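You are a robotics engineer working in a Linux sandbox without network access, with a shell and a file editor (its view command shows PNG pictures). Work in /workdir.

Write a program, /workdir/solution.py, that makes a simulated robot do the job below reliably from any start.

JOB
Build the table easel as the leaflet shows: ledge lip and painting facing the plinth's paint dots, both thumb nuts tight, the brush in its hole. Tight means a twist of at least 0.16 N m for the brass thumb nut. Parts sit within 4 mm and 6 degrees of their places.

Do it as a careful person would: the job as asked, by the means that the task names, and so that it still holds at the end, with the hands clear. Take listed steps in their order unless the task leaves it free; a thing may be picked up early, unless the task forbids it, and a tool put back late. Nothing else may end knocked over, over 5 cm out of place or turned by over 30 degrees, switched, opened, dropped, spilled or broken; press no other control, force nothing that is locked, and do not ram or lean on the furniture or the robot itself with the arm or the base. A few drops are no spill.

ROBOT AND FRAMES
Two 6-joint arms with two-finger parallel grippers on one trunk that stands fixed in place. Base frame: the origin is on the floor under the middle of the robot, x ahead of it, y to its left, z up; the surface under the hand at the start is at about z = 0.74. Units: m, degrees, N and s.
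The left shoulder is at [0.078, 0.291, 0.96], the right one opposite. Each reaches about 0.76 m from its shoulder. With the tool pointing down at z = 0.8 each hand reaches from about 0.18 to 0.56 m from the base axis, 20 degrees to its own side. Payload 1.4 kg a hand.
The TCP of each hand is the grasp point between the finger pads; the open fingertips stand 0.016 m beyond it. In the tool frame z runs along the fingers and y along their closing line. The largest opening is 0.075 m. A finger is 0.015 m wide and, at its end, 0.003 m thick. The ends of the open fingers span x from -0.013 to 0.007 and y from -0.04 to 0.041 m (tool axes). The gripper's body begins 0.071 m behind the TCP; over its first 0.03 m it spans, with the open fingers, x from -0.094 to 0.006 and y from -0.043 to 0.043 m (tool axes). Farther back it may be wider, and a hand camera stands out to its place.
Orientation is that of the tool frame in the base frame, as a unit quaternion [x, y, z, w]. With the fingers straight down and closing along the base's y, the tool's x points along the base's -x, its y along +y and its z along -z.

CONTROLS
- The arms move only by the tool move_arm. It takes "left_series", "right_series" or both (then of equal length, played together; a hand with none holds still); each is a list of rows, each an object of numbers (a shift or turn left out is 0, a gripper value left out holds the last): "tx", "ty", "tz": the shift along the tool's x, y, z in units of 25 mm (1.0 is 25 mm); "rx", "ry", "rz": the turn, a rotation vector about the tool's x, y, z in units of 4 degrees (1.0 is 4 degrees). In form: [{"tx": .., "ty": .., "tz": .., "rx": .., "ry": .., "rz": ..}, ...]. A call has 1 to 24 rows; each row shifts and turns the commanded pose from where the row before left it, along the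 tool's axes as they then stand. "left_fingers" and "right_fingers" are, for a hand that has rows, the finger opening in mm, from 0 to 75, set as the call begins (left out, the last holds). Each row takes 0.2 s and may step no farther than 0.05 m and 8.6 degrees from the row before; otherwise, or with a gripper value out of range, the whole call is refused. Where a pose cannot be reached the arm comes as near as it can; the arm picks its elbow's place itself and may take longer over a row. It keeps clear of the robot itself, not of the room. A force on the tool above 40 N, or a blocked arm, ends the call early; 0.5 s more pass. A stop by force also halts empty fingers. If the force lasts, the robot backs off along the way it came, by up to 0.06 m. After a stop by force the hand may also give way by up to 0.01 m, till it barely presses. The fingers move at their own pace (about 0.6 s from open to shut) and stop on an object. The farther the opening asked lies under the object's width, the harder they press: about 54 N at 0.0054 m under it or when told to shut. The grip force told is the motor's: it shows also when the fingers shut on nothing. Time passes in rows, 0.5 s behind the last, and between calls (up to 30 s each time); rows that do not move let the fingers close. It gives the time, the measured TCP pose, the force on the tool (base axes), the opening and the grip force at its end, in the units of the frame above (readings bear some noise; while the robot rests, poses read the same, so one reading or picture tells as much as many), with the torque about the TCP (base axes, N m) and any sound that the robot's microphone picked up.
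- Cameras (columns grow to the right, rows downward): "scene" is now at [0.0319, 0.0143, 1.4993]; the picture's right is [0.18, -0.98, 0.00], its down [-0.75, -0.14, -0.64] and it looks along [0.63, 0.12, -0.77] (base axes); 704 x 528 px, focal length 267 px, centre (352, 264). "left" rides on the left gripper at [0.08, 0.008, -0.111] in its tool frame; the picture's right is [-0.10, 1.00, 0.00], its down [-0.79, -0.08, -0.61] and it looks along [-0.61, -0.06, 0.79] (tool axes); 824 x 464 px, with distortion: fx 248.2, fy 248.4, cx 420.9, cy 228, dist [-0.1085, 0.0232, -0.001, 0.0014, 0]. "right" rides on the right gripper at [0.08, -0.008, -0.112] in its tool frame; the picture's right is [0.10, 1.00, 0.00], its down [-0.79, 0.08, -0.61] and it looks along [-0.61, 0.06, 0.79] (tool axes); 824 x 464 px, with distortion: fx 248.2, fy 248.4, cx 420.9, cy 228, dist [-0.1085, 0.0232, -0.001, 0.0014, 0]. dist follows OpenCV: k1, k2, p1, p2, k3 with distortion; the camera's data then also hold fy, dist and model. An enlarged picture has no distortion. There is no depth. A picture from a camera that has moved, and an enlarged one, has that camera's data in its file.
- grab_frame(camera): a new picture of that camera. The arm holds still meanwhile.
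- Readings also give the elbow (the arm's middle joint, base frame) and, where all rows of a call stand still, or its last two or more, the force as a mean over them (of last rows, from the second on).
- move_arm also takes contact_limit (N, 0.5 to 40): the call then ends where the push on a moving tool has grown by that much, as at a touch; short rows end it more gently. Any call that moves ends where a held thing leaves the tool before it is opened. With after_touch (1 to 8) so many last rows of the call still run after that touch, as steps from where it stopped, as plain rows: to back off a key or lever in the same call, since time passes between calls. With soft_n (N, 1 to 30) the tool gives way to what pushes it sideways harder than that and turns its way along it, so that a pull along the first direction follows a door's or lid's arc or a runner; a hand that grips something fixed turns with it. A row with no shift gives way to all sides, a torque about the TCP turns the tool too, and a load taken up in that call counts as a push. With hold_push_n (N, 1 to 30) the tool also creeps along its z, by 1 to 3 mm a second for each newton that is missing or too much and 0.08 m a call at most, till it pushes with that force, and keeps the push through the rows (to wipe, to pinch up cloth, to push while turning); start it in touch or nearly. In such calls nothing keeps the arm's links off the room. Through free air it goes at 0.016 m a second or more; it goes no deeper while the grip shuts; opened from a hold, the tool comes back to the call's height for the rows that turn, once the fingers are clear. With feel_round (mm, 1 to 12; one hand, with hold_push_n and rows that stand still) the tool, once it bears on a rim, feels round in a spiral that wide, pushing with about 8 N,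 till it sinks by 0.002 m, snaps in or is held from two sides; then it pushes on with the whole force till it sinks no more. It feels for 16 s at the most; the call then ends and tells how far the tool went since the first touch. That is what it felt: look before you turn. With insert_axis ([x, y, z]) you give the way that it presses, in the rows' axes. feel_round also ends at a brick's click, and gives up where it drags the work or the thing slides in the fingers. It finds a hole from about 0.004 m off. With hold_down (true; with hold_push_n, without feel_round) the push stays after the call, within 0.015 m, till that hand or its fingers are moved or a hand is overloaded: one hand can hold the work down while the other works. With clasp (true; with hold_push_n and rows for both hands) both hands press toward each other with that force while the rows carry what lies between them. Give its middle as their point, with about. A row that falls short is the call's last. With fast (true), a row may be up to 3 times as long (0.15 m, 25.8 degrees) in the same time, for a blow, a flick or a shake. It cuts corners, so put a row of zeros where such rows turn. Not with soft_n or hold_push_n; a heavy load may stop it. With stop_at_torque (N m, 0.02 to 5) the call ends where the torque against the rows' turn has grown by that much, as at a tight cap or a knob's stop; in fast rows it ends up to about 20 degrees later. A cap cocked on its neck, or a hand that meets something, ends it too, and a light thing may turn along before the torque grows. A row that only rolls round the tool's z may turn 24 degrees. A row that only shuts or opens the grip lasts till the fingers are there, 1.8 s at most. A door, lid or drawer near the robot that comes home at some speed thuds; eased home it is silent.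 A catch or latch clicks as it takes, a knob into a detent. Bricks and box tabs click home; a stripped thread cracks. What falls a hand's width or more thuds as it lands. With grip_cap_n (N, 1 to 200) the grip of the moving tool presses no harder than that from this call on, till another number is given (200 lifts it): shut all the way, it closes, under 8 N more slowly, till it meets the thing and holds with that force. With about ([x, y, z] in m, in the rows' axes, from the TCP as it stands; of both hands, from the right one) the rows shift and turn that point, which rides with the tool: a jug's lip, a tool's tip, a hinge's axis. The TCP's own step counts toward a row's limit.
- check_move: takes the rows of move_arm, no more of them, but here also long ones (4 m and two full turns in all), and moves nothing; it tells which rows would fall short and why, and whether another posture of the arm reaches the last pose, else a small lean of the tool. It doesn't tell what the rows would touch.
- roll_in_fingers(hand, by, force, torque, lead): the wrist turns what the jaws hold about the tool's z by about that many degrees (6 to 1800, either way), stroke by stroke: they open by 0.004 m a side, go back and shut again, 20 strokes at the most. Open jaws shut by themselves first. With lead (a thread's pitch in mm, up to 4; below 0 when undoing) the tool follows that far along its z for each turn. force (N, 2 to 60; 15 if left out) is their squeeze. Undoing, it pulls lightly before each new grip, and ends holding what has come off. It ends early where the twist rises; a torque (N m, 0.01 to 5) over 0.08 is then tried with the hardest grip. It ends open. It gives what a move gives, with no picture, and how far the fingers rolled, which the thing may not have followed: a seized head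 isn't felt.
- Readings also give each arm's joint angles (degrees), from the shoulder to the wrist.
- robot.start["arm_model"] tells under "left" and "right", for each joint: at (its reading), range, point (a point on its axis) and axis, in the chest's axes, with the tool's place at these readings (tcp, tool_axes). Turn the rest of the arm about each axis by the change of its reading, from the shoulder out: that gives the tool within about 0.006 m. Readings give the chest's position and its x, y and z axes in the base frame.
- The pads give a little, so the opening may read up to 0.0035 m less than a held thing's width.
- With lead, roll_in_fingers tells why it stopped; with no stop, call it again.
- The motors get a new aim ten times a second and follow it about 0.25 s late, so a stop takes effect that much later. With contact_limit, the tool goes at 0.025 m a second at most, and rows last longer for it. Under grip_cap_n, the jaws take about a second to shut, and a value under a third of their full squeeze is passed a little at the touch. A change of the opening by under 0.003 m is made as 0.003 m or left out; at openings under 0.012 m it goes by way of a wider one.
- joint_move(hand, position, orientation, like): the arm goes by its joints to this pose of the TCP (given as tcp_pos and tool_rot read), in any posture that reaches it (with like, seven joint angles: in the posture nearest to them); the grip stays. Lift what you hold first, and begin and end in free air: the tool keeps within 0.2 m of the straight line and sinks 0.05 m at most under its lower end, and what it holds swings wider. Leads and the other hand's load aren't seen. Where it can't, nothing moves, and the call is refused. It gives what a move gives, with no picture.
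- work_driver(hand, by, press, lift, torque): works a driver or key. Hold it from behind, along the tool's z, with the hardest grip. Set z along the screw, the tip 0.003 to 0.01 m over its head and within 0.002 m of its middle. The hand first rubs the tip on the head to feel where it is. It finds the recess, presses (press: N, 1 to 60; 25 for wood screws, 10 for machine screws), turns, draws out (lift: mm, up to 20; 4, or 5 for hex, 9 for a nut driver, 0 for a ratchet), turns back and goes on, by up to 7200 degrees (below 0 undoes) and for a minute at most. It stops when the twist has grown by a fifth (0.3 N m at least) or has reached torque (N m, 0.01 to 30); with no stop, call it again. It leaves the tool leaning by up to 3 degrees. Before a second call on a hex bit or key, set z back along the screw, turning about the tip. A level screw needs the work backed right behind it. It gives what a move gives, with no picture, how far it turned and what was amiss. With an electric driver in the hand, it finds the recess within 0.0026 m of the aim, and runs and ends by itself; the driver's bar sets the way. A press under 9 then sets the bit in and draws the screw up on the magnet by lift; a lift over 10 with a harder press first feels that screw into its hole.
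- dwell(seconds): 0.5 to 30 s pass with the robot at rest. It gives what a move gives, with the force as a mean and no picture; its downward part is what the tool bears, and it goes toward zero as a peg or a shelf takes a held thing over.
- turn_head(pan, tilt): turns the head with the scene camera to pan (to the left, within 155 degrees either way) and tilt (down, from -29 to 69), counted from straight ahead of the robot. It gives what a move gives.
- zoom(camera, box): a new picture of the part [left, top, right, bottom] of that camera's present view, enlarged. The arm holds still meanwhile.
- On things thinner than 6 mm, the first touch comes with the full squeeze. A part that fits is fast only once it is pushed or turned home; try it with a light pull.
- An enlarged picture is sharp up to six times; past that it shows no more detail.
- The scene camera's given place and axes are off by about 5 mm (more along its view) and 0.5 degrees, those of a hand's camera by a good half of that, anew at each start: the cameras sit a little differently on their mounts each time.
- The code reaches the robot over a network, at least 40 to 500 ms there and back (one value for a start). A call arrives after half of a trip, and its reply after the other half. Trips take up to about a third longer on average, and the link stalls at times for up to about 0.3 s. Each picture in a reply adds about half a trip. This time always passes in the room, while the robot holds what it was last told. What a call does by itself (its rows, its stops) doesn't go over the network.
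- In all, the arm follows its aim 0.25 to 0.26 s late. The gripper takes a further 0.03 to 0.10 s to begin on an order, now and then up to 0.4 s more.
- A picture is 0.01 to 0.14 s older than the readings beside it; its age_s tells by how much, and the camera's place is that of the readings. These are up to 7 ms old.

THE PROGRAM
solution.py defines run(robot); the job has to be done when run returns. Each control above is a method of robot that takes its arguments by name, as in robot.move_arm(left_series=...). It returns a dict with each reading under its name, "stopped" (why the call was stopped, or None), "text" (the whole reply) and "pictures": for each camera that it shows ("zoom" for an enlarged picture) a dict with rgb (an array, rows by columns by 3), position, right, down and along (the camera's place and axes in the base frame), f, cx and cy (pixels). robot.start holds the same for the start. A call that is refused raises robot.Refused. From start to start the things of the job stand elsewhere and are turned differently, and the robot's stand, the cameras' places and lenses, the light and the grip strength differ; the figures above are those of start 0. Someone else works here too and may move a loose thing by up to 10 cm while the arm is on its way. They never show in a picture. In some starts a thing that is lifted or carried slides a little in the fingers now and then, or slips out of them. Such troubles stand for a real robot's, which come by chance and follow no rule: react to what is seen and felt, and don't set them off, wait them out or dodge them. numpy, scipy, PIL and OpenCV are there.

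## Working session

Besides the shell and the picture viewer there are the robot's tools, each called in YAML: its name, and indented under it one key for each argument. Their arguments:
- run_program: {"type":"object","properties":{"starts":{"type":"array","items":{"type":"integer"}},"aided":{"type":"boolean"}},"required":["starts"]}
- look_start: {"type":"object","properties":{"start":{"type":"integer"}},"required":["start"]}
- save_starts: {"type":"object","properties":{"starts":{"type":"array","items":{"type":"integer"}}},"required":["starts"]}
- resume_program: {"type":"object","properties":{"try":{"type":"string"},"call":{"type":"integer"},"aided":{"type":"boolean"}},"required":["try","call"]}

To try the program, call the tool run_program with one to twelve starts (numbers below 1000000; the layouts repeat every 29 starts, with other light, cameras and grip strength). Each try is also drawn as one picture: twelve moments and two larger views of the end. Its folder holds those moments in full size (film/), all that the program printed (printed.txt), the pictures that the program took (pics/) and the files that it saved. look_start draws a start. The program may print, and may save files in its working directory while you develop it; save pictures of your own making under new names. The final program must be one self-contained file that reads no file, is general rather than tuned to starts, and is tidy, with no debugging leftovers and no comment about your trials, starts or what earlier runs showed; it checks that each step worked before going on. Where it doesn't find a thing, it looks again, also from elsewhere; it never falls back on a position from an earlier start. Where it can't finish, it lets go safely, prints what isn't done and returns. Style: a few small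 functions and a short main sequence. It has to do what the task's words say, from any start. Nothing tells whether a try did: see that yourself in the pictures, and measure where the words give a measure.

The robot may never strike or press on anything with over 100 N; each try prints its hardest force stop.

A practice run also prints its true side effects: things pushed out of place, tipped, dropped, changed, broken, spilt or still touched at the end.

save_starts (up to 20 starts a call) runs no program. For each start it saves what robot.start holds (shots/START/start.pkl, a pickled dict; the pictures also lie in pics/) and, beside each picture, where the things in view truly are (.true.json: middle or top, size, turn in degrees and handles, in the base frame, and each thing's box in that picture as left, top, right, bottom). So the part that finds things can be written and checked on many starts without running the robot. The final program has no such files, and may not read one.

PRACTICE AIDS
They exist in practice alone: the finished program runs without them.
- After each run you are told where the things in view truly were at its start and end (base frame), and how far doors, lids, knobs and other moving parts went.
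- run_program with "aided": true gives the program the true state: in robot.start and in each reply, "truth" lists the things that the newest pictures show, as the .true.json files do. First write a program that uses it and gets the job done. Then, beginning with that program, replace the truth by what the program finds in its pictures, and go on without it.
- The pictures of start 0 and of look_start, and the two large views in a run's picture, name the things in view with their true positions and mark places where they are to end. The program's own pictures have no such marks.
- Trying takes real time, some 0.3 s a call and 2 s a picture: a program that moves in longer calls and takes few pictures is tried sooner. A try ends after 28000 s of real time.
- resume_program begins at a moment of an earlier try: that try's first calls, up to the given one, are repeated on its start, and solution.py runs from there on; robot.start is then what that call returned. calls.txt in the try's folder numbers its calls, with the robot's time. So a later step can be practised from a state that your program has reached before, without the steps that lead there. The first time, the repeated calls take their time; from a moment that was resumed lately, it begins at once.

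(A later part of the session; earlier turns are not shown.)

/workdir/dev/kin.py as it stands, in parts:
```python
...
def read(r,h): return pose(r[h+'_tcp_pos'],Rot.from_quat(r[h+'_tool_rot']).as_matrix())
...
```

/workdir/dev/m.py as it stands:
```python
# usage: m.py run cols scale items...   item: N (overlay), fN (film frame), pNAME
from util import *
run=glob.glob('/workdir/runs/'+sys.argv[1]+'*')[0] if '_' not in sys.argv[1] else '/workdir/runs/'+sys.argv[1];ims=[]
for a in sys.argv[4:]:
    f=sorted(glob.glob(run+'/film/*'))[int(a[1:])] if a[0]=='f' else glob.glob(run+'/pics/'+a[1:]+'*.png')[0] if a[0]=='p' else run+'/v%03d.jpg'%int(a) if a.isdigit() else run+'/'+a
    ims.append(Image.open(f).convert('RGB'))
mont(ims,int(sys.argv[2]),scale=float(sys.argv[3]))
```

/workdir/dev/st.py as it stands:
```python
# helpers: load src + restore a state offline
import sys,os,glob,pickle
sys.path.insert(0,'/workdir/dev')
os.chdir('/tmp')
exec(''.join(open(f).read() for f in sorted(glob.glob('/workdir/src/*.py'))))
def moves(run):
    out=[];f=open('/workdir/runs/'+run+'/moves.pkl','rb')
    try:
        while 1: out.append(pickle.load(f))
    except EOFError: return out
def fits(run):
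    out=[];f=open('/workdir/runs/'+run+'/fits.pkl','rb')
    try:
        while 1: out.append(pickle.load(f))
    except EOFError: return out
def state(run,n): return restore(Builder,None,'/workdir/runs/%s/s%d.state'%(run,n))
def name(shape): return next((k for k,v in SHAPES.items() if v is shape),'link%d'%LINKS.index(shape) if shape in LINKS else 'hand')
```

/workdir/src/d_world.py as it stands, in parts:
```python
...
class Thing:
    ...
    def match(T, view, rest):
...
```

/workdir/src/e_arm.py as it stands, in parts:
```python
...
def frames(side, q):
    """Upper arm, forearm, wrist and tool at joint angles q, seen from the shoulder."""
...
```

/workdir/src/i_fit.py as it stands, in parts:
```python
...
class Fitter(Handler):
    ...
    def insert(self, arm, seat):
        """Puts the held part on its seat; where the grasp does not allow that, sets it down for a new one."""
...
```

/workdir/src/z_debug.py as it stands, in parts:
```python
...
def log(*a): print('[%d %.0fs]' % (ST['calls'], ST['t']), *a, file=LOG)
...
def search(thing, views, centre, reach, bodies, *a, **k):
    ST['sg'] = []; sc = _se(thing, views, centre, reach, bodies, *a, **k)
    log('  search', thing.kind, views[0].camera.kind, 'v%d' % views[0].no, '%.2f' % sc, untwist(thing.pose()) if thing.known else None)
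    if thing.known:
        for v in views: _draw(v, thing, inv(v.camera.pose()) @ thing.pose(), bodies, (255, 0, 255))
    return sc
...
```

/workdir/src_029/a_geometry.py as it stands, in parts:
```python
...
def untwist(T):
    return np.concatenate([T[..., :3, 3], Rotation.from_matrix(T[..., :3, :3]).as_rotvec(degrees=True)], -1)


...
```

View /tmp/m9.png

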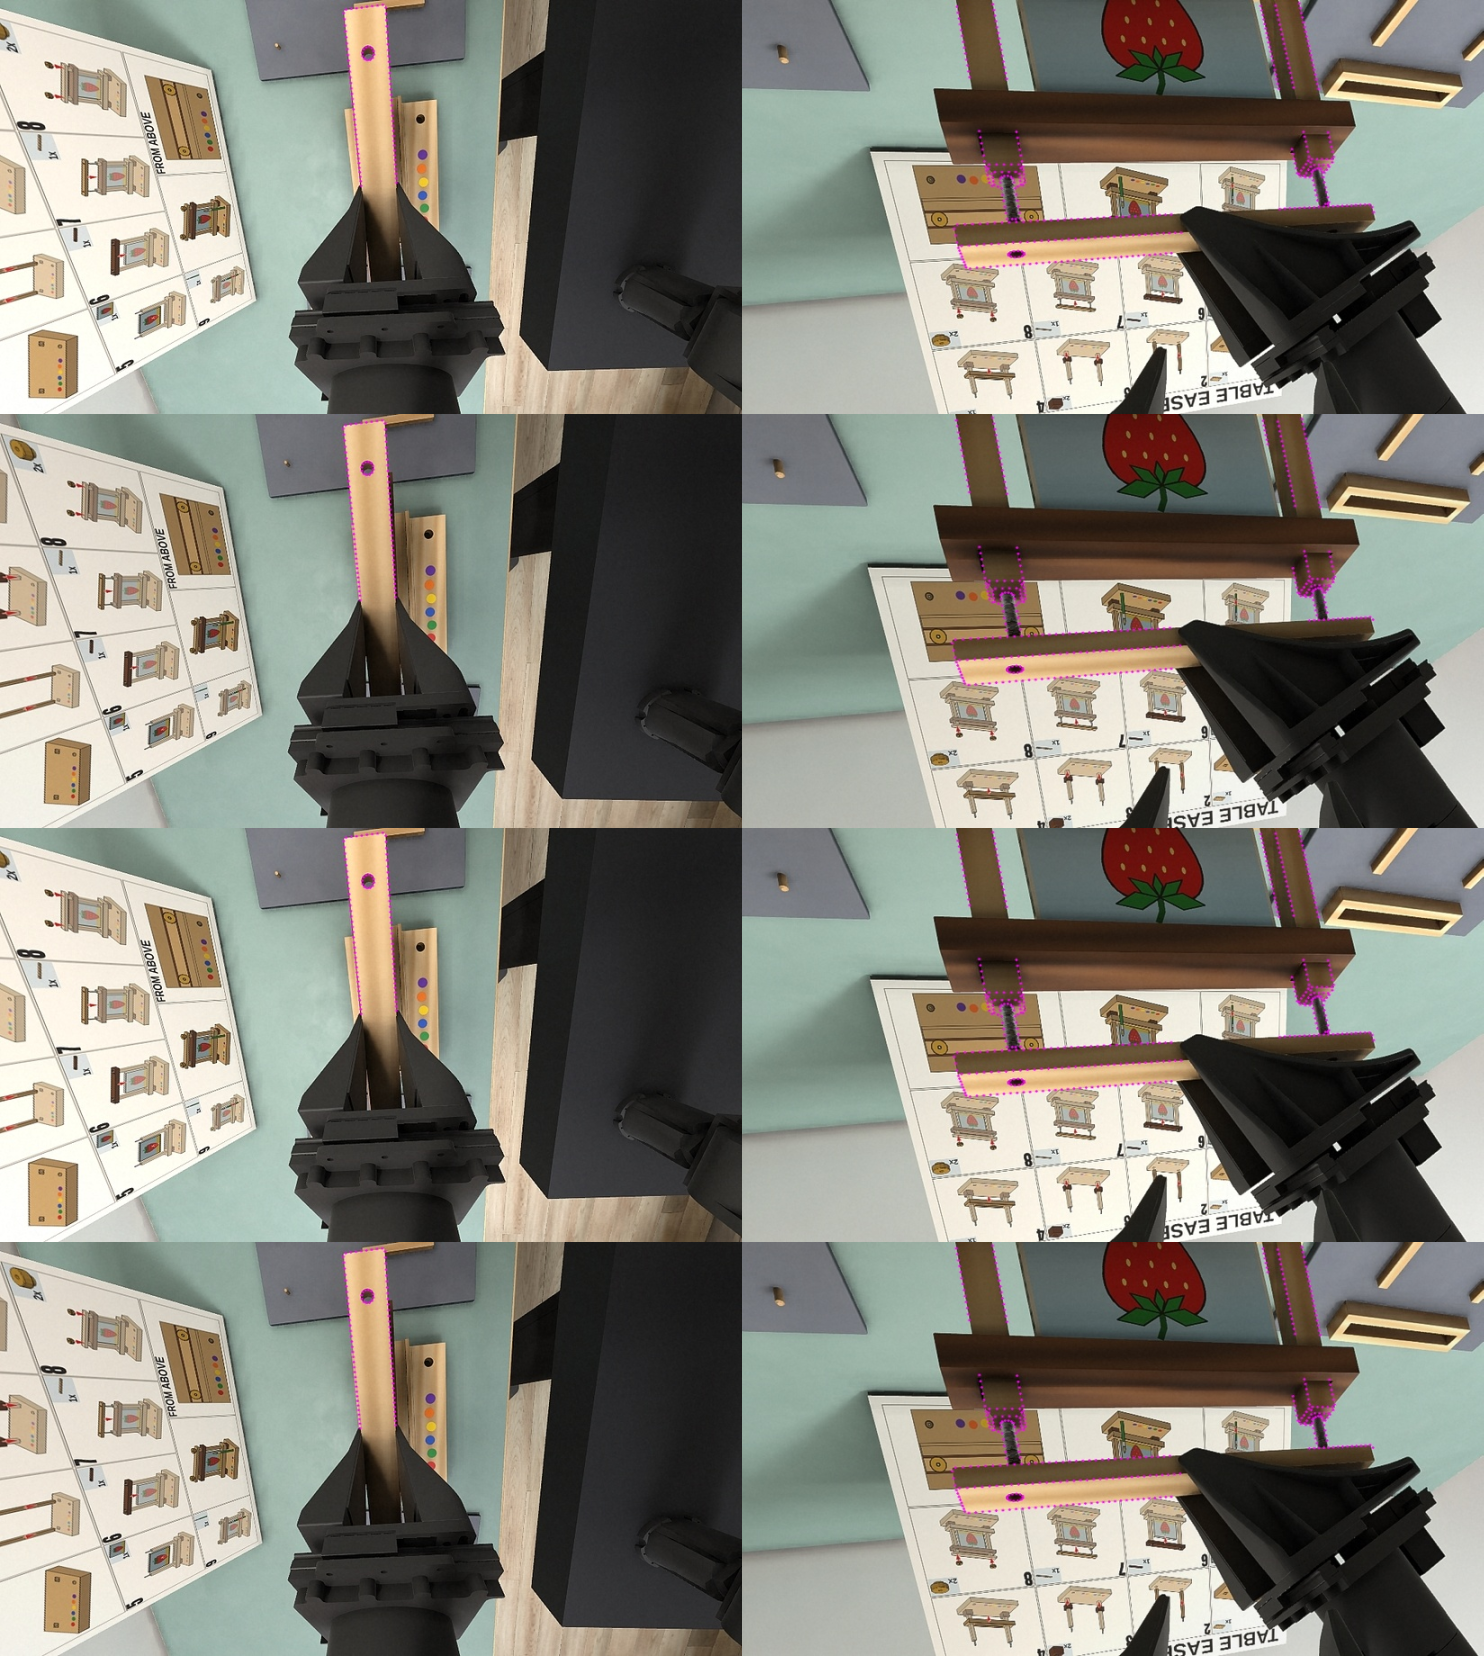

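```bash
cd /workdir/dev; ls ../runs/029_start9/pics | grep png | awk -F_ '$1>285 && $1<300' | tr '\n' ' '; python3 m.py 029_start9 2 0.7 128 p292_left p292_scene f8 
```

```text
289_zoom.png 290_zoom.png 291_zoom.png 293_zoom.png 294_zoom.png 295_zoom.png 297_zoom.png 298_zoom.png 299_zoom.png Traceback (most recent call last):
  File "/workdir/dev/m.py", line 5, in <module>
    f=sorted(glob.glob(run+'/film/*'))[int(a[1:])] if a[0]=='f' else glob.glob(run+'/pics/'+a[1:]+'*.png')[0] if a[0]=='p' else run+'/v%03d.jpg'%int(a) if a.isdigit() else run+'/'+a
                                                                     ~~~~~~~~~~~~~~~~~~~~~~~~~~~~~~~~~~~~~^^^
IndexError: list index out of range
```

```bash
cd /workdir/dev; python3 m.py 029_start9 2 0.7 128 p295 p297 f8 && cp /tmp/m.png /tmp/m9.png
```

```text
(no output)
```

View /tmp/m9.png

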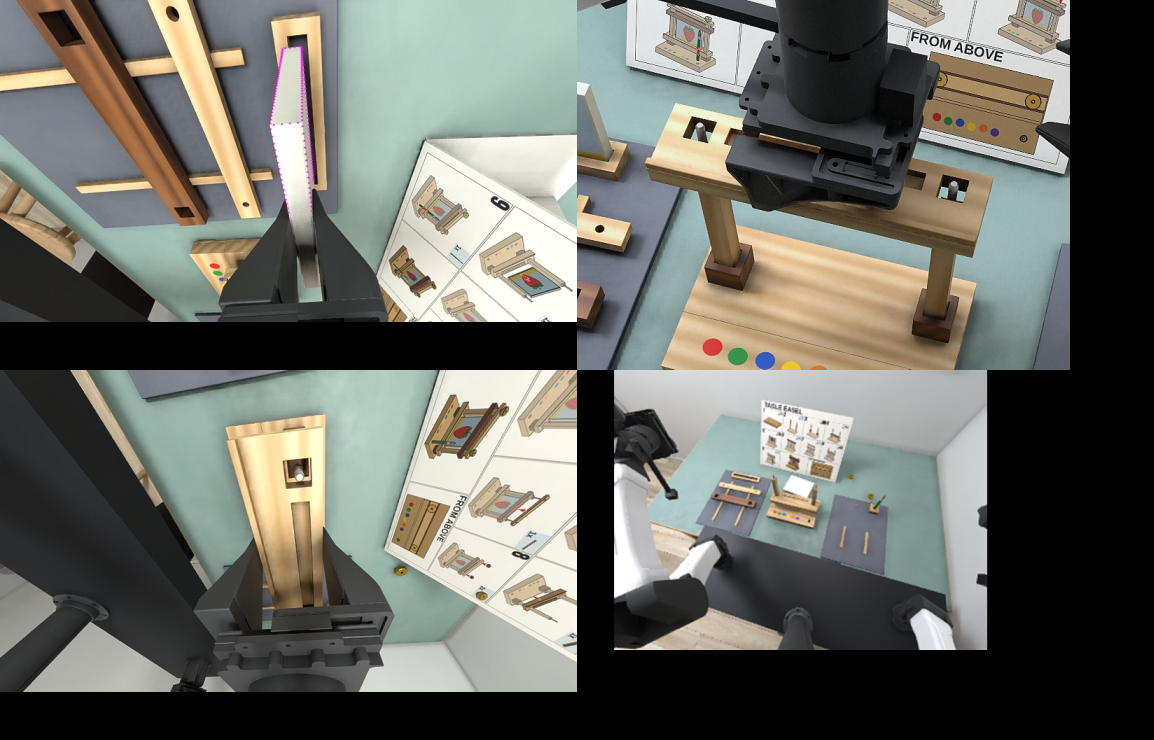

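```bash
cd /workdir/dev; export OMP_NUM_THREADS=1 OPENBLAS_NUM_THREADS=1; cat > /tmp/dr.py <<'E'
import sys; sys.path.insert(0,'/workdir/dev')
from st import *
for run in sys.argv[1:]:
    M=moves(run)
    for arm,side in (('left',-1),('right',1)):
        rows=[];print(run,arm)
        def flush():
            if len(rows)<4: return
            A=[];b=[]
            P=np.array([r[1] for r in rows]);D=np.array([r[2] for r in rows])
            print('  calls %d-%d n=%d'%(rows[0][0],rows[-1][0],len(rows)),'mean',D.mean(0),'sd',D.std(0))
            rows.clear()
        for m in M:
            if m['arm']!=arm: continue
            if m['stop']: flush(); print('  stop',m['call'],str(m['stop'])[:50]) if 'torque' not in m['stop'] else 0; continue
            if 'go' in m['by'] or 'withdraw' in m['by'] or 'line' in m['by'] and not m['held']:
                aim=frames(side,m['aim'])[-1]; got=frames(side,m['q'])[-1]
                rows.append((m['call'],aim[:3,3],np.r_[(got-aim)[:3,3],untwist(got@inv(aim))[3:]]))
                if len(rows)>=10: flush()
        flush()
E
python3 /tmp/dr.py 033_start7 033_start19 033_start16
```

```text
033_start7 left
  calls 1-36 n=10 mean [-0.1 -0.2 0.9 -0.1 0.1 -0.1] sd [2.2 1.0 2.3 0.6 0.5 0.2]
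  calls 86-175 n=10 mean [-0.6 -0.4 4.1 0.0 -0.1 -0.1] sd [2.2 2.3 4.7 0.5 0.5 0.4]
  calls 177-263 n=10 mean [-1.0 0.6 5.1 0.3 -0.3 -0.1] sd [1.9 1.0 2.8 0.3 0.4 0.3]
  calls 294-333 n=10 mean [-1.5 -4.0 6.2 -0.2 -0.2 -0.1] sd [2.2 2.4 6.1 0.5 0.8 0.2]
  calls 362-434 n=10 mean [-0.5 -2.4 6.5 0.0 -0.2 -0.1] sd [2.1 1.7 5.3 0.4 0.7 0.4]
  calls 436-637 n=10 mean [1.8 2.9 6.4 -0.0 -0.3 0.1] sd [2.3 2.8 7.1 0.4 0.8 0.3]
  calls 639-754 n=9 mean [1.6 4.1 6.9 0.1 0.0 0.1] sd [1.3 1.4 4.7 0.5 0.4 0.4]
  calls 856-934 n=10 mean [0.8 -0.1 0.1 -0.0 0.0 -0.3] sd [2.5 1.9 1.3 0.6 0.4 0.5]
  calls 956-1093 n=6 mean [-1.0 -0.5 0.1 -0.5 0.1 0.5] sd [1.8 2.3 4.0 0.7 0.6 0.5]
033_start7 right
  calls 2-64 n=10 mean [0.6 -1.4 -0.2 -0.1 0.3 -0.1] sd [1.4 1.5 3.0 0.5 0.5 0.3]
  calls 69-105 n=10 mean [-1.1 -1.9 0.8 0.0 -0.1 -0.1] sd [1.7 1.3 4.1 0.5 0.5 0.3]
  calls 125-215 n=10 mean [-0.5 -3.1 -1.4 -0.2 -0.2 0.0] sd [2.2 1.9 6.8 0.6 0.8 0.5]
  calls 217-425 n=10 mean [-0.1 -3.9 -1.7 0.0 0.2 -0.0] sd [2.2 1.0 4.0 0.3 0.4 0.4]
  calls 449-745 n=10 mean [0.8 -4.5 0.7 0.2 -0.1 -0.1] sd [1.0 1.5 3.8 0.5 0.4 0.2]
  calls 750-909 n=10 mean [-0.8 -3.9 -1.9 0.3 0.3 -0.2] sd [2.4 1.8 4.3 0.4 0.5 0.3]
  calls 913-1058 n=10 mean [-0.6 -5.2 -2.7 0.1 0.3 -0.3] sd [3.2 2.1 5.2 0.7 0.6 0.4]
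  calls 1060-1094 n=5 mean [-2.2 -4.1 -2.7 0.5 0.7 -0.2] sd [1.2 1.7 4.6 0.5 0.2 0.2]
033_start19 left
  calls 1-36 n=10 mean [0.2 0.2 -0.4 0.1 0.2 0.0] sd [1.1 1.2 2.7 0.7 0.4 0.3]
  calls 80-225 n=10 mean [-0.6 0.2 0.9 0.1 -0.1 0.2] sd [2.7 2.2 3.0 0.5 0.6 0.5]
033_start19 right
  calls 2-64 n=10 mean [0.2 -0.5 1.2 -0.1 -0.2 -0.0] sd [1.6 1.6 1.9 0.5 0.6 0.5]
  calls 68-152 n=10 mean [0.5 -2.2 -0.1 -0.3 0.0 0.3] sd [0.8 1.6 5.0 0.4 0.5 0.4]
  calls 155-290 n=10 mean [-0.4 -1.5 0.9 -0.4 -0.1 0.0] sd [2.4 3.4 4.7 0.3 0.6 0.5]
  calls 300-318 n=10 mean [0.2 0.3 0.6 0.2 -0.2 -0.1] sd [1.5 2.9 5.0 0.8 0.5 0.2]
033_start16 left
  calls 1-35 n=10 mean [0.6 -0.1 -0.5 -0.1 0.2 -0.1] sd [1.5 1.0 3.3 0.6 0.5 0.4]
  calls 67-177 n=10 mean [-0.6 -0.1 1.4 -0.0 -0.0 -0.0] sd [2.0 2.2 4.8 0.5 0.4 0.6]
  calls 212-305 n=10 mean [0.2 -2.7 1.5 -0.3 -0.1 -0.1] sd [2.1 2.6 2.9 0.3 0.6 0.5]
  calls 315-417 n=10 mean [1.3 -2.6 4.9 -0.1 -0.3 -0.1] sd [1.8 1.9 4.3 0.4 0.6 0.5]
  calls 426-635 n=10 mean [4.8 6.5 5.5 -0.1 -0.3 0.2] sd [1.8 2.5 6.6 0.6 0.7 0.4]
  calls 637-704 n=6 mean [4.5 7.5 4.8 -0.5 -0.0 -0.1] sd [1.2 2.3 4.0 0.2 0.5 0.4]
  calls 800-997 n=6 mean [1.1 -0.2 -0.3 -0.1 -0.2 0.2] sd [1.1 2.2 2.0 0.7 0.4 0.6]
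033_start16 right
  calls 2-63 n=10 mean [0.4 -0.6 -1.7 -0.2 0.3 0.0] sd [1.3 2.3 4.3 0.5 0.5 0.4]
  calls 77-155 n=10 mean [1.5 -0.6 -0.3 -0.4 -0.1 0.3] sd [1.5 1.2 5.9 0.5 0.6 0.2]
  calls 161-246 n=10 mean [1.3 3.5 -0.9 -0.2 0.0 -0.0] sd [2.4 2.0 7.1 0.5 0.6 0.2]
  calls 249-583 n=10 mean [0.7 6.5 -1.1 0.0 0.0 -0.0] sd [1.1 1.6 3.0 0.5 0.3 0.3]
  calls 631-850 n=10 mean [-0.6 7.7 -0.6 0.0 -0.2 0.1] sd [1.4 2.0 3.6 0.4 0.5 0.3]
  calls 946-998 n=7 mean [2.9 2.5 2.8 -0.1 -0.2 1.3] sd [3.2 3.0 6.0 0.4 0.5 0.5]
```

```bash
cd /workdir; cat > dev/pr.py <<'E'
# presses / inspections / seconds per step
import sys,glob,re
for d in sorted(glob.glob('/workdir/runs/%s_start*'%sys.argv[1]),key=lambda d:int(d.split('start')[-1])):
    out=[];cur=None
    for l in open(d+'/log.txt'):
        m=re.match(r'\[(\d+) (\d+)s\] (\s*\w+)',l)
        if not m: continue
        t=int(m[2]);k=m[3].strip()
        if k=='STEP': cur=dict(n=int(l.split()[3]),t=t,p=0,i=0,T=0,e=t);out.append(cur)
        cur['e']=t
        if k=='press':cur['p']+=1
        if k=='inspect':cur['i']+=1
        if k=='TROUBLE':cur['T']+=1
    print('%3s'%d.split('start')[-1],' '.join('%d:%3ds%2dp%s'%(c['n'],c['e']-c['t'],c['p'],'!'*min(c['T'],3)+' '*(3-min(c['T'],3))) for c in out if 3<c['n']<15))
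E
python3 dev/pr.py 033
```

```text
  2 4:123s 3p    5: 79s 2p    6:116s 8p    7: 85s 7p    8:108s11p    9: 80s 2p    10: 93s 6p    11:103s 4p    12:383s 2p    13:454s 1p!!  14: 77s 2p   
  7 4: 44s 2p    5: 64s 3p    6: 76s 8p    7: 64s 7p    8: 65s 4p    9:104s 1p    10: 70s 6p!   11:383s64p!!! 12:316s 1p    13:401s 2p!!! 14: 59s 2p   
 14 4: 66s 2p    5: 84s 3p    6: 96s10p    7: 68s 7p    8: 98s12p    9: 74s 2p    10:208s11p!   11:121s 7p    12:377s 1p!   13:374s 4p    14: 75s 2p   
 15 4: 60s 3p    5: 79s 2p    6:104s 9p    7: 79s11p    8: 83s10p    9: 74s 1p    10: 75s 6p    11: 66s 2p    12:344s 1p    13:370s 1p    14: 83s 3p   
 16 4: 56s 2p    5: 62s 2p    6: 94s12p    7: 60s 7p    8: 66s 5p    9: 69s 3p    10: 68s 6p    11:307s56p!   12:352s 7p    13:315s 1p    14: 64s 2p   
 17 4: 51s 2p    5: 66s 2p    6:178s28p!   7: 72s 7p    8: 64s 5p    9: 51s 1p    10: 67s 4p    11: 88s 8p    12:321s 1p    13:302s 2p    14: 68s 3p   
 18 4:1998s289p!!!
 19 4: 70s 4p    5: 70s 2p    6: 85s10p    7:192s12p!!! 8:  2s 0p!!!
 29 
 30 4: 64s 2p    5: 70s 2p    6:105s12p    7:138s25p    8: 81s10p    9: 74s 3p    10: 69s 5p!   11: 89s 4p!   12:351s 7p    13:359s 2p!!  14: 68s 3p   
 33 4: 53s 2p    5: 73s 3p    6: 88s 9p    7: 78s 9p    8: 71s 6p    9:101s 2p    10: 94s 6p    11:198s42p    12:542s11p    13:332s 1p    14: 70s 2p   
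 35 4: 45s 2p    5: 55s 2p    6: 68s 7p    7: 61s 7p    8: 76s13p    9: 53s 1p    10: 56s 5p    11: 99s19p    12:435s 8p!   13:329s 2p    14: 48s 3p   
```

```bash
cd /workdir; for r in 033_start16 033_start33; do awk '/STEP 11/{f=1} /STEP 12/{f=0} f' runs/$r/log.txt | grep "press\|inspect\|TROUB\|PICK" | cut -c1-130 | head -42; echo; done
```

```text
[423 644s] PICKED rail left w 23.1 [-0.2 -1.3 9.6]
[431 656s]   inspect rail 3 [0.3 3.0 40.3] [-0.7 -0.1 0.6]
[438 664s]   inspect rail 3 [0.1 -1.9 30.4] [-0.1 -0.0 0.3]
[442 667s]   inspect rail 3 [-0.3 -1.4 31.3] [0.1 -0.0 0.2]
[446 670s]   inspect rail 3 [-0.6 -1.3 31.9] [0.0 -0.1 0.1]
[447 672s]   press [18] {} -> [0.6 0.5 24.5] [0.4 0.7 0.1] [2.4, -2.1, 4.1]
[448 676s]   press [18.0 1.0 3.0] {} -> [3.0 -0.2 23.3] [0.7 0.7 0.1] [1.9, -1.4, 2.0]
[451 676s]   inspect rail 3 [2.2 -0.9 23.9] [0.7 0.7 0.2]
[458 684s]   inspect rail 3 [0.4 -0.6 31.3] [-0.1 0.0 0.1]
[459 686s]   press [18] {} -> [3.2 -3.2 23.4] [0.9 0.9 -0.1] [1.9, -1.2, 2.9]
[460 690s]   press [18.0 1.0 3.0] {} -> [1.7 -2.2 23.3] [0.9 0.5 -0.2] [2.3, -2.0, 3.1]
[463 690s]   inspect rail 3 [1.7 -1.0 23.6] [0.9 0.5 0.0]
[470 698s]   inspect rail 3 [-0.0 -0.8 31.3] [-0.0 -0.1 0.0]
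[471 700s]   press [33] {} -> [-2.0 0.6 35.6] [-0.1 -0.1 0.1] [-2.0, 2.8, -1.9]
[472 702s]   press [18] {} -> [2.9 -4.2 23.3] [1.0 0.9 -0.1] [3.5, -2.3, 4.4]
[473 704s]   press [33] {} -> [-2.1 -0.5 33.3] [0.0 -0.3 -0.3] [-1.5, 0.9, -0.6]
[474 706s]   press [18] {} -> [2.9 -4.1 23.0] [1.1 0.9 -0.1] [3.2, -2.0, 3.8]
[475 708s]   press [33] {} -> [-1.8 0.6 34.5] [0.1 -0.2 -0.2] [-2.2, 1.6, -1.3]
[476 710s]   press [18] {} -> [1.3 0.5 24.3] [0.2 0.7 0.1] [3.8, -2.1, 4.7]
[477 711s]   press [33] {} -> [-0.3 2.1 34.8] [-0.2 -0.1 0.0] [-2.9, 1.1, -1.7]
[478 714s]   press [18] {} -> [3.2 -2.9 23.8] [1.1 1.1 -0.2] [3.5, -1.9, 3.4]
[479 715s]   press [33] {} -> [-2.1 1.7 34.0] [-0.2 -0.3 -0.0] [-2.2, 1.8, -2.3]
[480 717s]   press [18] {} -> [2.4 -2.0 23.9] [0.9 1.0 0.1] [2.2, -0.6, 2.2]
[481 721s]   press [18.0 1.0 3.9] {} -> [2.4 -1.9 23.2] [1.1 1.0 -0.2] [2.5, -1.8, 2.5]
[484 721s]   inspect rail 3 [0.7 -1.2 23.1] [1.2 0.8 -0.3]
[489 727s]   inspect rail 2 [0.7 -0.2 31.3] [0.0 0.1 -0.2]
[490 728s]   press [33] {} -> [-0.4 1.2 38.0] [0.2 0.2 0.0] [-2.3, 1.2, -1.4]
[491 731s]   press [18] {} -> [0.7 0.4 24.4] [0.1 0.8 -0.1] [1.1, -1.5, 4.0]
[492 732s]   press [33] {} -> [-0.9 1.4 35.2] [-0.3 -0.0 -0.1] [-3.8, 2.2, -1.9]
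[493 735s]   press [18] {} -> [2.0 -0.1 24.7] [0.2 0.9 0.0] [3.0, -2.2, 4.6]
[494 736s]   press [33] {} -> [-0.6 1.8 34.4] [-0.3 -0.0 -0.0] [-3.2, 1.2, -1.7]
[495 738s]   press [18] {} -> [3.3 -3.1 23.8] [0.8 1.0 -0.1] [3.1, -1.3, 4.9]
[496 740s]   press [33] {} -> [-0.1 1.9 34.5] [-0.1 -0.1 -0.0] [-1.3, 0.9, -1.6]
[497 742s]   press [18] {} -> [4.6 -2.4 24.0] [0.8 0.9 -0.0] [3.7, -1.9, 4.5]
[498 744s]   press [33] {} -> [0.3 2.6 34.5] [-0.1 -0.1 -0.0] [-2.1, 1.7, -1.8]
[499 746s]   press [18] {} -> [3.2 1.4 24.6] [0.2 1.0 -0.0] [3.2, -1.8, 4.3]
[500 748s]   press [33] {} -> [0.7 3.7 35.3] [-0.2 0.2 0.1] [-2.6, 2.8, -2.1]
[501 750s]   press [18] {} -> [2.3 2.2 24.6] [0.2 0.9 0.3] [2.7, -3.0, 3.3]
[502 751s]   press [33] {} -> [-0.0 4.1 35.5] [-0.3 0.1 0.3] [-2.4, 2.0, -2.0]
[503 754s]   press [18] {} -> [2.1 2.3 24.8] [0.2 1.1 0.3] [2.3, -1.6, 5.2]
[504 755s]   press [33] {} -> [0.3 4.0 35.4] [-0.4 0.2 0.2] [-2.9, 2.2, -1.9]
[505 757s]   press [18] {} -> [2.8 1.5 25.1] [0.3 0.9 0.2] [2.7, -1.9, 5.4]

[456 741s] PICKED rail left w 23.0 [-0.1 4.1 7.2]
[463 760s]   inspect rail 2 [0.0 1.9 40.5] [0.2 0.2 -0.3]
[468 766s]   inspect rail 2 [-0.3 0.7 32.6] [0.1 -0.0 0.1]
[469 769s]   press [18] {} -> [5.5 0.0 26.2] [-0.3 -1.7 0.1] [2.0, 0.2, 4.4]
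[470 772s]   press [18.0 1.0 3.0] {} -> [3.9 0.9 25.6] [0.2 -1.6 0.2] [0.8, -0.1, 4.0]
[472 772s]   inspect rail 2 [1.6 0.9 25.6] [1.1 -1.6 0.8]
[476 776s]   inspect rail 2 [-1.1 -0.7 30.9] [0.4 0.1 -0.8]
[480 781s]   inspect rail 2 [-0.6 -0.9 31.0] [0.0 0.1 -0.0]
[483 784s]   inspect rail 2 [-1.6 -0.4 31.8] [-0.1 0.0 -0.1]
[484 787s]   press [18] {} -> [5.9 -2.2 27.4] [-0.7 -1.8 -0.0] [2.3, 0.1, 6.7]
[485 790s]   press [18.0 1.0 3.0] {} -> [5.0 -0.0 27.4] [-0.7 -2.2 0.2] [1.8, -0.8, 4.8]
[487 790s]   inspect rail 2 [1.9 -0.8 27.6] [-0.3 -2.1 1.1]
[490 793s]   inspect rail 2 [-0.7 -1.2 32.3] [-0.2 -0.2 -0.4]
[493 796s]   inspect rail 2 [-1.0 -0.9 31.3] [-0.2 -0.1 -0.3]
[496 799s]   inspect rail 2 [-1.1 -0.8 31.2] [-0.1 0.1 -0.1]
[497 801s]   press [33] {} -> [-1.9 -0.1 33.3] [-0.0 0.3 -0.2] [-1.1, 0.4, -2.2]
[498 803s]   press [18] {} -> [5.1 -2.0 27.0] [-0.7 -1.6 -0.0] [1.6, 1.0, 5.8]
[499 805s]   press [33] {} -> [-1.9 -1.3 31.2] [-0.4 0.6 0.0] [-0.2, 0.4, -1.7]
[500 807s]   press [18] {} -> [4.8 -2.9 27.2] [-1.0 -1.5 0.0] [2.3, -0.1, 6.7]
[501 808s]   press [33] {} -> [-1.3 -1.0 32.1] [-0.4 0.6 0.0] [-1.2, -0.5, -0.2]
[502 810s]   press [18] {} -> [5.0 -3.1 27.0] [-1.2 -1.5 0.1] [2.9, -0.2, 7.0]
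[503 812s]   press [33] {} -> [-1.9 -0.6 33.4] [-0.6 0.6 0.0] [0.0, -0.1, -1.8]
[504 814s]   press [18] {} -> [4.7 -2.9 27.1] [-1.2 -1.5 0.1] [1.6, -1.0, 6.0]
[505 815s]   press [33] {} -> [-1.1 -1.2 37.2] [-0.5 -0.1 0.0] [-0.8, -0.6, -1.0]
[506 818s]   press [18] {} -> [4.1 -2.7 27.5] [-1.3 -1.4 0.1] [1.6, -0.2, 5.2]
[507 821s]   press [18.0 1.0 3.9] {} -> [3.7 -2.7 26.7] [-1.3 -1.6 0.4] [3.0, -0.8, 5.1]
[509 821s]   inspect rail 2 [1.9 -3.7 27.3] [-0.2 -1.8 -0.1]
[515 830s]   inspect rail 2 [-0.4 -1.6 30.8] [0.1 0.1 -0.4]
[518 832s]   inspect rail 2 [-1.2 -0.8 30.3] [0.1 0.0 -0.1]
[521 835s]   inspect rail 2 [-1.1 -1.0 31.3] [0.0 -0.1 -0.2]
[522 837s]   press [33] {} -> [-1.6 -0.2 36.2] [0.0 0.0 -0.0] [-1.1, 0.7, -1.0]
[523 840s]   press [18] {} -> [4.7 -1.5 27.6] [-0.7 -1.7 -0.0] [1.7, 0.5, 6.9]
[524 841s]   press [33] {} -> [-0.9 -0.8 34.9] [-0.4 0.4 0.1] [-0.8, -0.3, -1.6]
[525 844s]   press [18] {} -> [4.9 -2.4 27.3] [-0.7 -1.3 -0.0] [2.4, 0.1, 5.2]
[526 845s]   press [33] {} -> [-1.8 -0.9 32.0] [-0.4 0.5 0.0] [-0.2, 0.2, -1.4]
[527 847s]   press [18] {} -> [4.7 -2.3 27.0] [-1.0 -1.5 0.0] [1.3, -0.4, 6.0]
[528 849s]   press [33] {} -> [-2.0 -0.8 33.0] [-0.4 0.5 0.0] [0.2, 0.0, -1.1]
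[529 851s]   press [18] {} -> [2.5 -3.5 27.5] [-1.5 -1.0 -0.0] [1.8, 0.2, 3.9]
[530 852s]   press [33] {} -> [-1.4 0.1 33.7] [-0.5 0.7 0.2] [-1.3, 1.3, -1.5]
[531 854s]   press [18] {} -> [3.1 -2.4 27.7] [-1.5 -1.1 0.0] [1.6, -0.1, 5.4]
[532 856s]   press [33] {} -> [-2.1 0.0 33.3] [-0.7 0.6 0.2] [-0.2, 0.1, -1.7]
[533 858s]   press [18] {} -> [3.8 -1.9 27.8] [-1.5 -1.5 0.2] [2.9, 0.7, 6.8]
```

```bash
cd /workdir; cat dev/s1.py; grep "search upright" runs/033_start18/log.txt | head -4; grep -m6 "obs upright" runs/033_start18/log.txt; sed -n 1,12p dev/util.py
```

```text
from p1 import *
import off
class B(Builder):
    def park(s,*arms):
        for a in arms: a.q=a.solve(PARK[a.name])[0]
    def look(s,c,*a,**k): return View(loadpic(s.files.pop(0)),c)
for run in sys.argv[1:]:
    n=int(run.split('start')[1]);S,W=layout(n%29);belief.__init__();r=R();r.start=S;j=B(r);t0=time.process_time()
    j.files=[f for f in sorted(glob.glob(run+'/pics/*.png')) if not f.split('/')[-1].startswith('000')][:6]
    j.survey();line=''
    for t in j.parts:
        if not t.known: line+=' %s:--'%t.kind[:2];continue
        c=[T for k,T in W if k==t.kind]
        if not c: line+=' %s:?'%t.kind[:2];continue
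        T=min(c,key=lambda T:norm((T-t.pose())[:3,3]));d=(t.pose()-T)[:3,3]
        line+=' %s:%.0f/%.0f'%(t.kind[:2],norm(d[:2]),d[2])+('t%d'%lean(t.pose()) if t.kind!='upright' and lean(t.pose())>15 else '')
    print(n,line,'%.0fs'%(time.process_time()-t0),flush=True)
[8 7s]   search upright scene v1 0.76 [280.9 -199.5 762.6 90.6 -3.5 -3.4]
[8 7s]   search upright scene v1 0.70 [342.1 -182.3 763.3 4.9 124.6 125.2]
[8 7s]   obs upright board scene v6 OK 0.81 [-0.7 3.5 0.8 -0.2 0.2 -5.4] -> [475.0 -273.2 740.0]
[69 162s]   obs upright right v28 OK 0.61 [-2.9 -4.5 2.7 -0.3 0.6 -0.1] -> [337.4 -188.5 763.5]
[71 165s]   obs upright right v29 OK 0.98 [0.3 -0.8 2.7 -0.5 0.1 -0.3] -> [337.4 -188.6 763.8]
[78 178s]   obs upright right v30 OK 0.97 [-0.3 0.2 2.0 0.2 -0.1 0.4] -> [340.2 -188.9 794.1]
[81 186s]   obs upright right v32 OK 0.92 [2.4 0.4 -0.1 0.0 1.2 -0.1] -> [398.4 185.5 880.7]
[84 191s]   obs upright right v33 OK 0.91 [2.2 0.4 -0.1 0.1 0.8 -0.1] -> [398.6 185.6 880.4]
import sys,json,pickle,glob,os
sys.path.insert(0,'/workdir/dev')
import numpy as np, cv2
from PIL import Image
np.set_printoptions(precision=2,suppress=True,linewidth=170)
def loadpic(path):
    d=json.load(open(path.replace('.png','.json')))
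    d['rgb']=np.array(Image.open(path).convert('RGB'))
    return d
def proj(p,X):
    R=np.array([p['right'],p['down'],p['along']]); c=(X-np.array(p['position']))@R.T
    x,y=c[...,0]/c[...,2],c[...,1]/c[...,2]
```

```bash
cd /workdir/dev; python3 m.py 033_start18 2 0.8 1 28 29 30; cat p1.py | head -40; ls ../shots | wc -l; ls ../shots/58 ../shots/58/pics
```

```text
from off import *
class R: pass
def layout(s):
    S=pickle.load(open(f'../shots/{s}/start.pkl','rb'));ts=[]
    for f in glob.glob(f'../shots/{s}/pics/*.true.json'):
        d=json.load(open(f));ts+=d if isinstance(d,list) else d['things']
    tr=[]
    for t in truth(ts):
        if not any(t[0]==u[0] and norm(t[1][:3,3]-u[1][:3,3])<3 for u in tr): tr.append(t)
    W=[[k,T] for k,T,t in tr]
    g=lambda k:[T for a,T in W if a==k]
    if not g('plinth'): W.append(['plinth',shift(425,95,766)])
    for w in W:
        if w[0]=='upright': w[1]=shift(*w[1][:3,3])@turn('z',yaw(g('upright board')[0]) if g('upright board') else 0)@turn('x',90)
    P=g('plinth')[0]
    W+=[['room',shift(P[0,3],P[1,3],740)],['deck',np.eye(4)]]
    if not g('leaflet'): W.append(['leaflet',shift(P[0,3]+310,P[1,3],740)])
    return S,W
STEPS=[('upright',shift(25,85,80),40),('upright',shift(25,-85,80),40),('spacer',shift(25,85,12),190),('spacer',shift(25,-85,12),190),('ledge',shift(25,0,32),166),('canvas',shift(25,0,84),20),('clamp bar',shift(25,0,136),62),('rail',shift(25,0,166),30),('nut',shift(25,85,178.5),20),('nut',shift(25,-85,178.5),20),('brush',shift(-45,-85,44.5),35)]
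SYM={'upright':range(0,360,90),'spacer':range(0,360,90),'clamp bar':(0,180),'rail':(0,180),'nut':range(0,360,30),'brush':range(0,360,30)}
if __name__=='__main__':
  X=float(sys.argv[1])
  for s in map(int,sys.argv[2:]):
    S,W=layout(s);belief.__init__();r=R();r.start=S;arms=[Arm(r,h) for h in('left','right')]
    pl=[w for w in W if w[0]=='plinth'][0];line='%d (%d %d)'%(s,*pl[1][:2,3]);pl[1]=shift(min(X,pl[1][0,3]),pl[1][1,3],766);t0=time.time()
    loose=[w for w in W if w[0] in GRASPS]
    for k,G,above in STEPS:
        c=[w for w in loose if w[0]==k]
        if not c: line+=' | %s -'%k[:3];W.append([k,pl[1]@G]);continue
        w=max(c,key=lambda w:w[1][1,3]-w[1][0,3]*.3);loose=[v for v in loose if v is not w]
        fixed=[(SHAPES[a],T) for a,T in W if T is not w[1]];best=(np.inf,);pk=pc=''
        for a in arms:
            c1=pick_costs(a,k,w[1],fixed)
            if np.isfinite(c1).any(): pk+=a.name[0]
            for y in SYM.get(k,[0]):
                c2,low=place_costs(a,k,pl[1]@G@turn('z',y),above,fixed,np.isfinite(c1))
                i=np.argmin(c1+c2)
                if (c1+c2)[i]<best[0]: best=((c1+c2)[i],a.name[0],low[i],GRASPS[k].taken[i])
        if np.isfinite(best[0]): line+=' | %s %s%.1f'%(k[:3],best[1],best[0])+(' h%.0f'%best[2] if best[2] else '')
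        else:
80
../shots/58:
pics
start.pkl

../shots/58/pics:
000_left.json
000_left.png
000_left.true.json
000_right.json
000_right.png
000_right.true.json
000_scene.json
000_scene.png
000_scene.true.json
```

View /tmp/m.png

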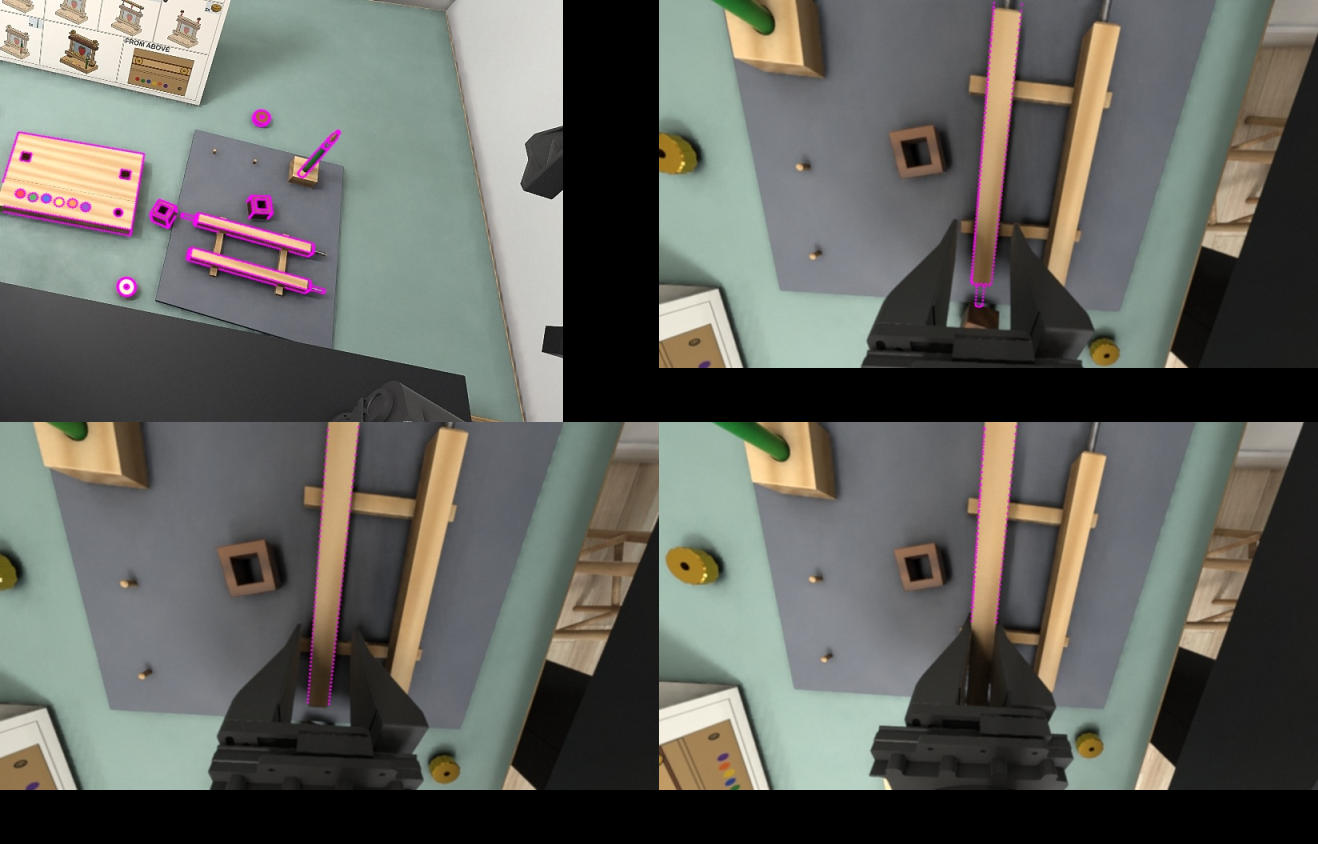

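```bash
cd /workdir; cat > dev/cf.py <<'E'
import sys,glob,re,collections
C=collections.defaultdict(list);P=collections.defaultdict(list)
for d in sorted(glob.glob('/workdir/runs/%s_start*'%sys.argv[1]),key=lambda d:int(d.split('start')[-1])):
    L=open(d+'/log.txt').read().split('\n');n=d.split('start')[-1]
    for i,l in enumerate(L):
        m=re.search(r'SEATED ([a-z ]+) \[',l)
        if m:
            s=[];j=i-1
            while re.search('obs|inspect|watch',L[j]) :
                o=re.search(r'obs %s (\w+) v\d+ (\w+) ([\d.]+)'%m[1],L[j])
                if 'inspect' in L[j] and j<i-1: s.append('|')
                if o: s.append(o[3][2:] if o[3]!='1.00' else '99')
                j-=1
            C[m[1]].append(n+':'+','.join(s[::-1]))
        m=re.search(r'PICKED ([a-z ]+) (left|right)',l)
        if m:
            s=[];j=i-1
            while 'choose' not in L[j]:
                o=re.search(r'obs %s (\w+) v\d+ (\w+) ([\d.]+)'%m[1],L[j])
                if o: s.append(o[3][2:] if o[3]!='1.00' else '99')
                j-=1
            P[m[1]].append(n+':'+','.join(s[::-1]))
for k,v in C.items(): print('SEAT',k,' '.join(v))
for k,v in P.items(): print('PICK',k,' '.join(v))
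E
python3 dev/cf.py 033
```

```text
SEAT upright 2:81,89 2:99,82,90 7:86,85 7:88,87 14:92,84 14:91,85,80 15:86,72 15:99,81 16:88,83 16:99,83 17:93,89,76 17:86,94 19:66,86 19:91,91 30:94,88 30:84,77,78 33:97,86 33:84,81 35:97,84 35:83,90,83
SEAT spacer 2:98,88 2:94,87,92 7:98,89 7:98 14:99 14:95,97,92 15:89,88,88 15:77,89 16:89 16:85,95 17:37,64 17:94,86,96 19:75,89 30:86,86 30:71 33:88,75,89 33:96,93 35:98,98,88 35:88,91,91
SEAT ledge 2:78,65,81 7:97,93,78 14:92,66,74 15:65,73 16:89,62,78 17:64,81 30:72,78 33:95,75,80 35:88,67,82
SEAT canvas 2:90,46,90,48,|,67,77,61 7:80,94,|,94,72,87 14:98,82,96 15:91,|,79,79,84 16:80,|,94,84,96 17:81,95,|,59,75,95 30:77,98,|,77,74,96 33:81,88,99,|,78,75,97 35:82,95,|,90,73,90
SEAT clamp bar 2:99,91,89,|,93,92,91 7:98,89,97,|,89,85,95 14:96,93,87,|,99,91,88 15:86,81,96,|,95,81,99 16:97,99,94,|,83,99,91 17:93,92,87,|,82,90,87 30:91,92,90,|,91,93,94 33:99,84,87,|,95,83,86 35:95,90,84,|,78,97,87
SEAT rail 2:92,86,94 7:72,95,99 14:80,79,99 15:82,96,84 16:91,90,88 17:82,96,91 30:92,85,93 33:94,97 35:68,90,99
SEAT nut 2:98,85,81,|,81,86,81 2:69,85 2:87,|,80,83 2:69,72 7:94,90,82,|,87,80,84 7:76,74 7:85,81,85 7:72 14:84,94,80,|,71,86,81 14:70 14:83,74,82 14:75,70 15:90,91,82,|,90,71,77 15:64,76 15:90,84,|,76,80,69 15:71 16:71,84 16:76,74 16:72,93,80,|,83,64,84 16:70,71 17:67,|,85,63 17:68,76 17:94,|,77,85 17:69,75 30:89,76 30:71,64 30:92,80,|,86,80 30:68,73 33:84,62 33:71,69 33:86,88,80,|,72,86,89 33:72,66 35:63,93,82,|,87,65,80 35:75,82 35:82,81,|,90,80 35:74
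SEAT brush 2:74,78,67 7:70,67 14:82,64,70 15:64,63,64 16:71,68,68 17:67,67,75 30:84,68,73 33:67,73,69 35:74,68,67
PICK upright 2:83,87,97 2:85,92,86 7:79,99,99 7:80,99,99 14:83,88,99 14:84,87,99 15:79,99,99 15:78,99,99 16:81,99,99 16:85,88,99 17:79,99,99 17:84,88,99 18:61,98,97 18:77,96,89 18:76,82,95 18:71,73,76 18:71,80,97 18:85,89,89 18:80,90,99 19:82,88,99 19:82,88,86 30:80,90,95 30:80,84,99 33:84,88,87 33:79,95,99 35:84,99,99 35:81,87,99
PICK spacer 2:85,78,82 2:89,88,69 7:93,96,88 7:97,77,95 7:98,87,86 14:98,99,91 14:89,90,79 14:97,90,91 15:98,99,66 15:87,89,65 16:82,99,75 16:98,85,91 17:58,61,65 17:97,93,85 19:67,71,57 19:82,79,43,83 30:97,98,94 30:90,92,72 30:85,82,77 33:91,92,83 33:81,87,99 35:96,91,95 35:99,97,87
PICK ledge 2:78,78,75 7:76,69,79 14:74,75,70 15:65,64,62 16:75,71,72 17:70,63,50,53 30:63,65,59 33:88,85,77 35:70,73,68
PICK canvas 2:97,80,87 7:99,96,92 7:88,88,86 14:98,95,92 15:94,92,91 16:82,95,91 17:89,76,86 30:84,87,56 33:99,99,99 33:97,98,99 35:62,88,71
PICK clamp bar 2:77,79,78 7:83,75,71 14:79,77,72 14:68,71,86 15:78,81,84 16:80,82,86 17:90,89,83 30:88,88,80 33:83,83,89 35:78,82,84
PICK rail 2:84,85,78 7:84,85,78 7:69,72,65 7:78,81,72 14:81,88,80 15:84,84,80 16:88,82,78 16:83,83,75 17:84,82,77 30:83,82,82 33:97,92,80 35:94,96,77
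PICK nut 2:63,60,95 2:74,76,84 7:84,85,99 7:75,76,83 14:69,62,60 14:77,80,83 14:77,79,87 15:74,77,85 15:84,80,93 16:76,83,87 16:63,70,73 17:78,83,71 17:81,81,99 30:82,82,77 30:84,79,90 30:75,79,90 33:68,71,76 33:79,78,70 35:54,65,67 35:85,57,91
PICK brush 2:72,82,82 7:72,83,67 7:83,88,85 14:64,75,63 15:69,79,64 16:73,79,76 17:72,82,67 30:76,83,70 33:76,84,81 35:74,74,65
```

```bash
cd /workdir/dev; grep "obs plinth" ../runs/033_start29/log.txt | head -14 | cut -c1-100; python3 m.py 033_start29 3 0.6 7 8 9 10 11 12
```

```text
[7 7s]   obs plinth scene v5 OK 0.90 [-0.0 -0.3 3.7 -0.1 -0.4 -0.1] -> [478.7 139.4 766.0]
[9 7s]   obs plinth scene v7 OK 0.89 [-0.1 0.7 0.1 -0.0 -0.1 -0.1] -> [478.7 138.9 766.0]
[14 36s]   obs plinth left v8 FAIL 0.24 [0.8 -2.3 7.4 -1.1 -0.8 1.1] -> [478.7 138.9 766.0]
[17 43s]   obs plinth left v9 FAIL 0.26 [-5.7 -10.5 6.2 -3.8 -1.8 0.7] -> [478.7 138.9 766.0]
[20 52s]   obs plinth left v10 FAIL 0.48 [-3.9 4.0 3.5 -1.4 -1.1 2.0] -> [478.7 138.9 766.0]
[23 60s]   obs plinth left v11 FAIL 0.48 [1.0 3.2 8.0 -0.8 -2.1 1.1] -> [478.7 138.9 766.0]
[26 67s]   obs plinth left v12 FAIL 0.46 [-6.4 -1.5 12.2 -1.6 -4.1 0.3] -> [478.7 138.9 766.0]
[29 75s]   obs plinth left v13 FAIL 0.53 [-0.1 -1.6 1.8 -2.1 -1.3 1.2] -> [478.7 138.9 766.0]
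[33 87s]   obs plinth left v14 FAIL 0.38 [-3.2 11.9 0.6 0.3 -1.4 1.5] -> [478.7 138.9 766.0]
[36 95s]   obs plinth left v15 FAIL 0.46 [-1.2 -3.5 8.3 -2.6 -1.1 0.7] -> [478.7 138.9 766.0]
[38 100s]   obs plinth scene v16 OK 0.91 [-0.0 -0.0 0.1 -0.0 -0.0 -0.0] -> [478.7 138.9 766.0]
[42 110s]   obs plinth left v17 FAIL 0.38 [0.8 -1.6 12.5 -1.8 -2.0 0.2] -> [478.7 138.9 766.0]
[45 117s]   obs plinth left v18 FAIL 0.35 [0.5 -6.9 8.2 -2.2 -1.3 1.1] -> [478.7 138.9 766.0]
[48 126s]   obs plinth left v19 FAIL 0.25 [0.6 -24.6 0.8 -3.7 -1.1 -1.2] -> [478.7 138.9 766.0]
```

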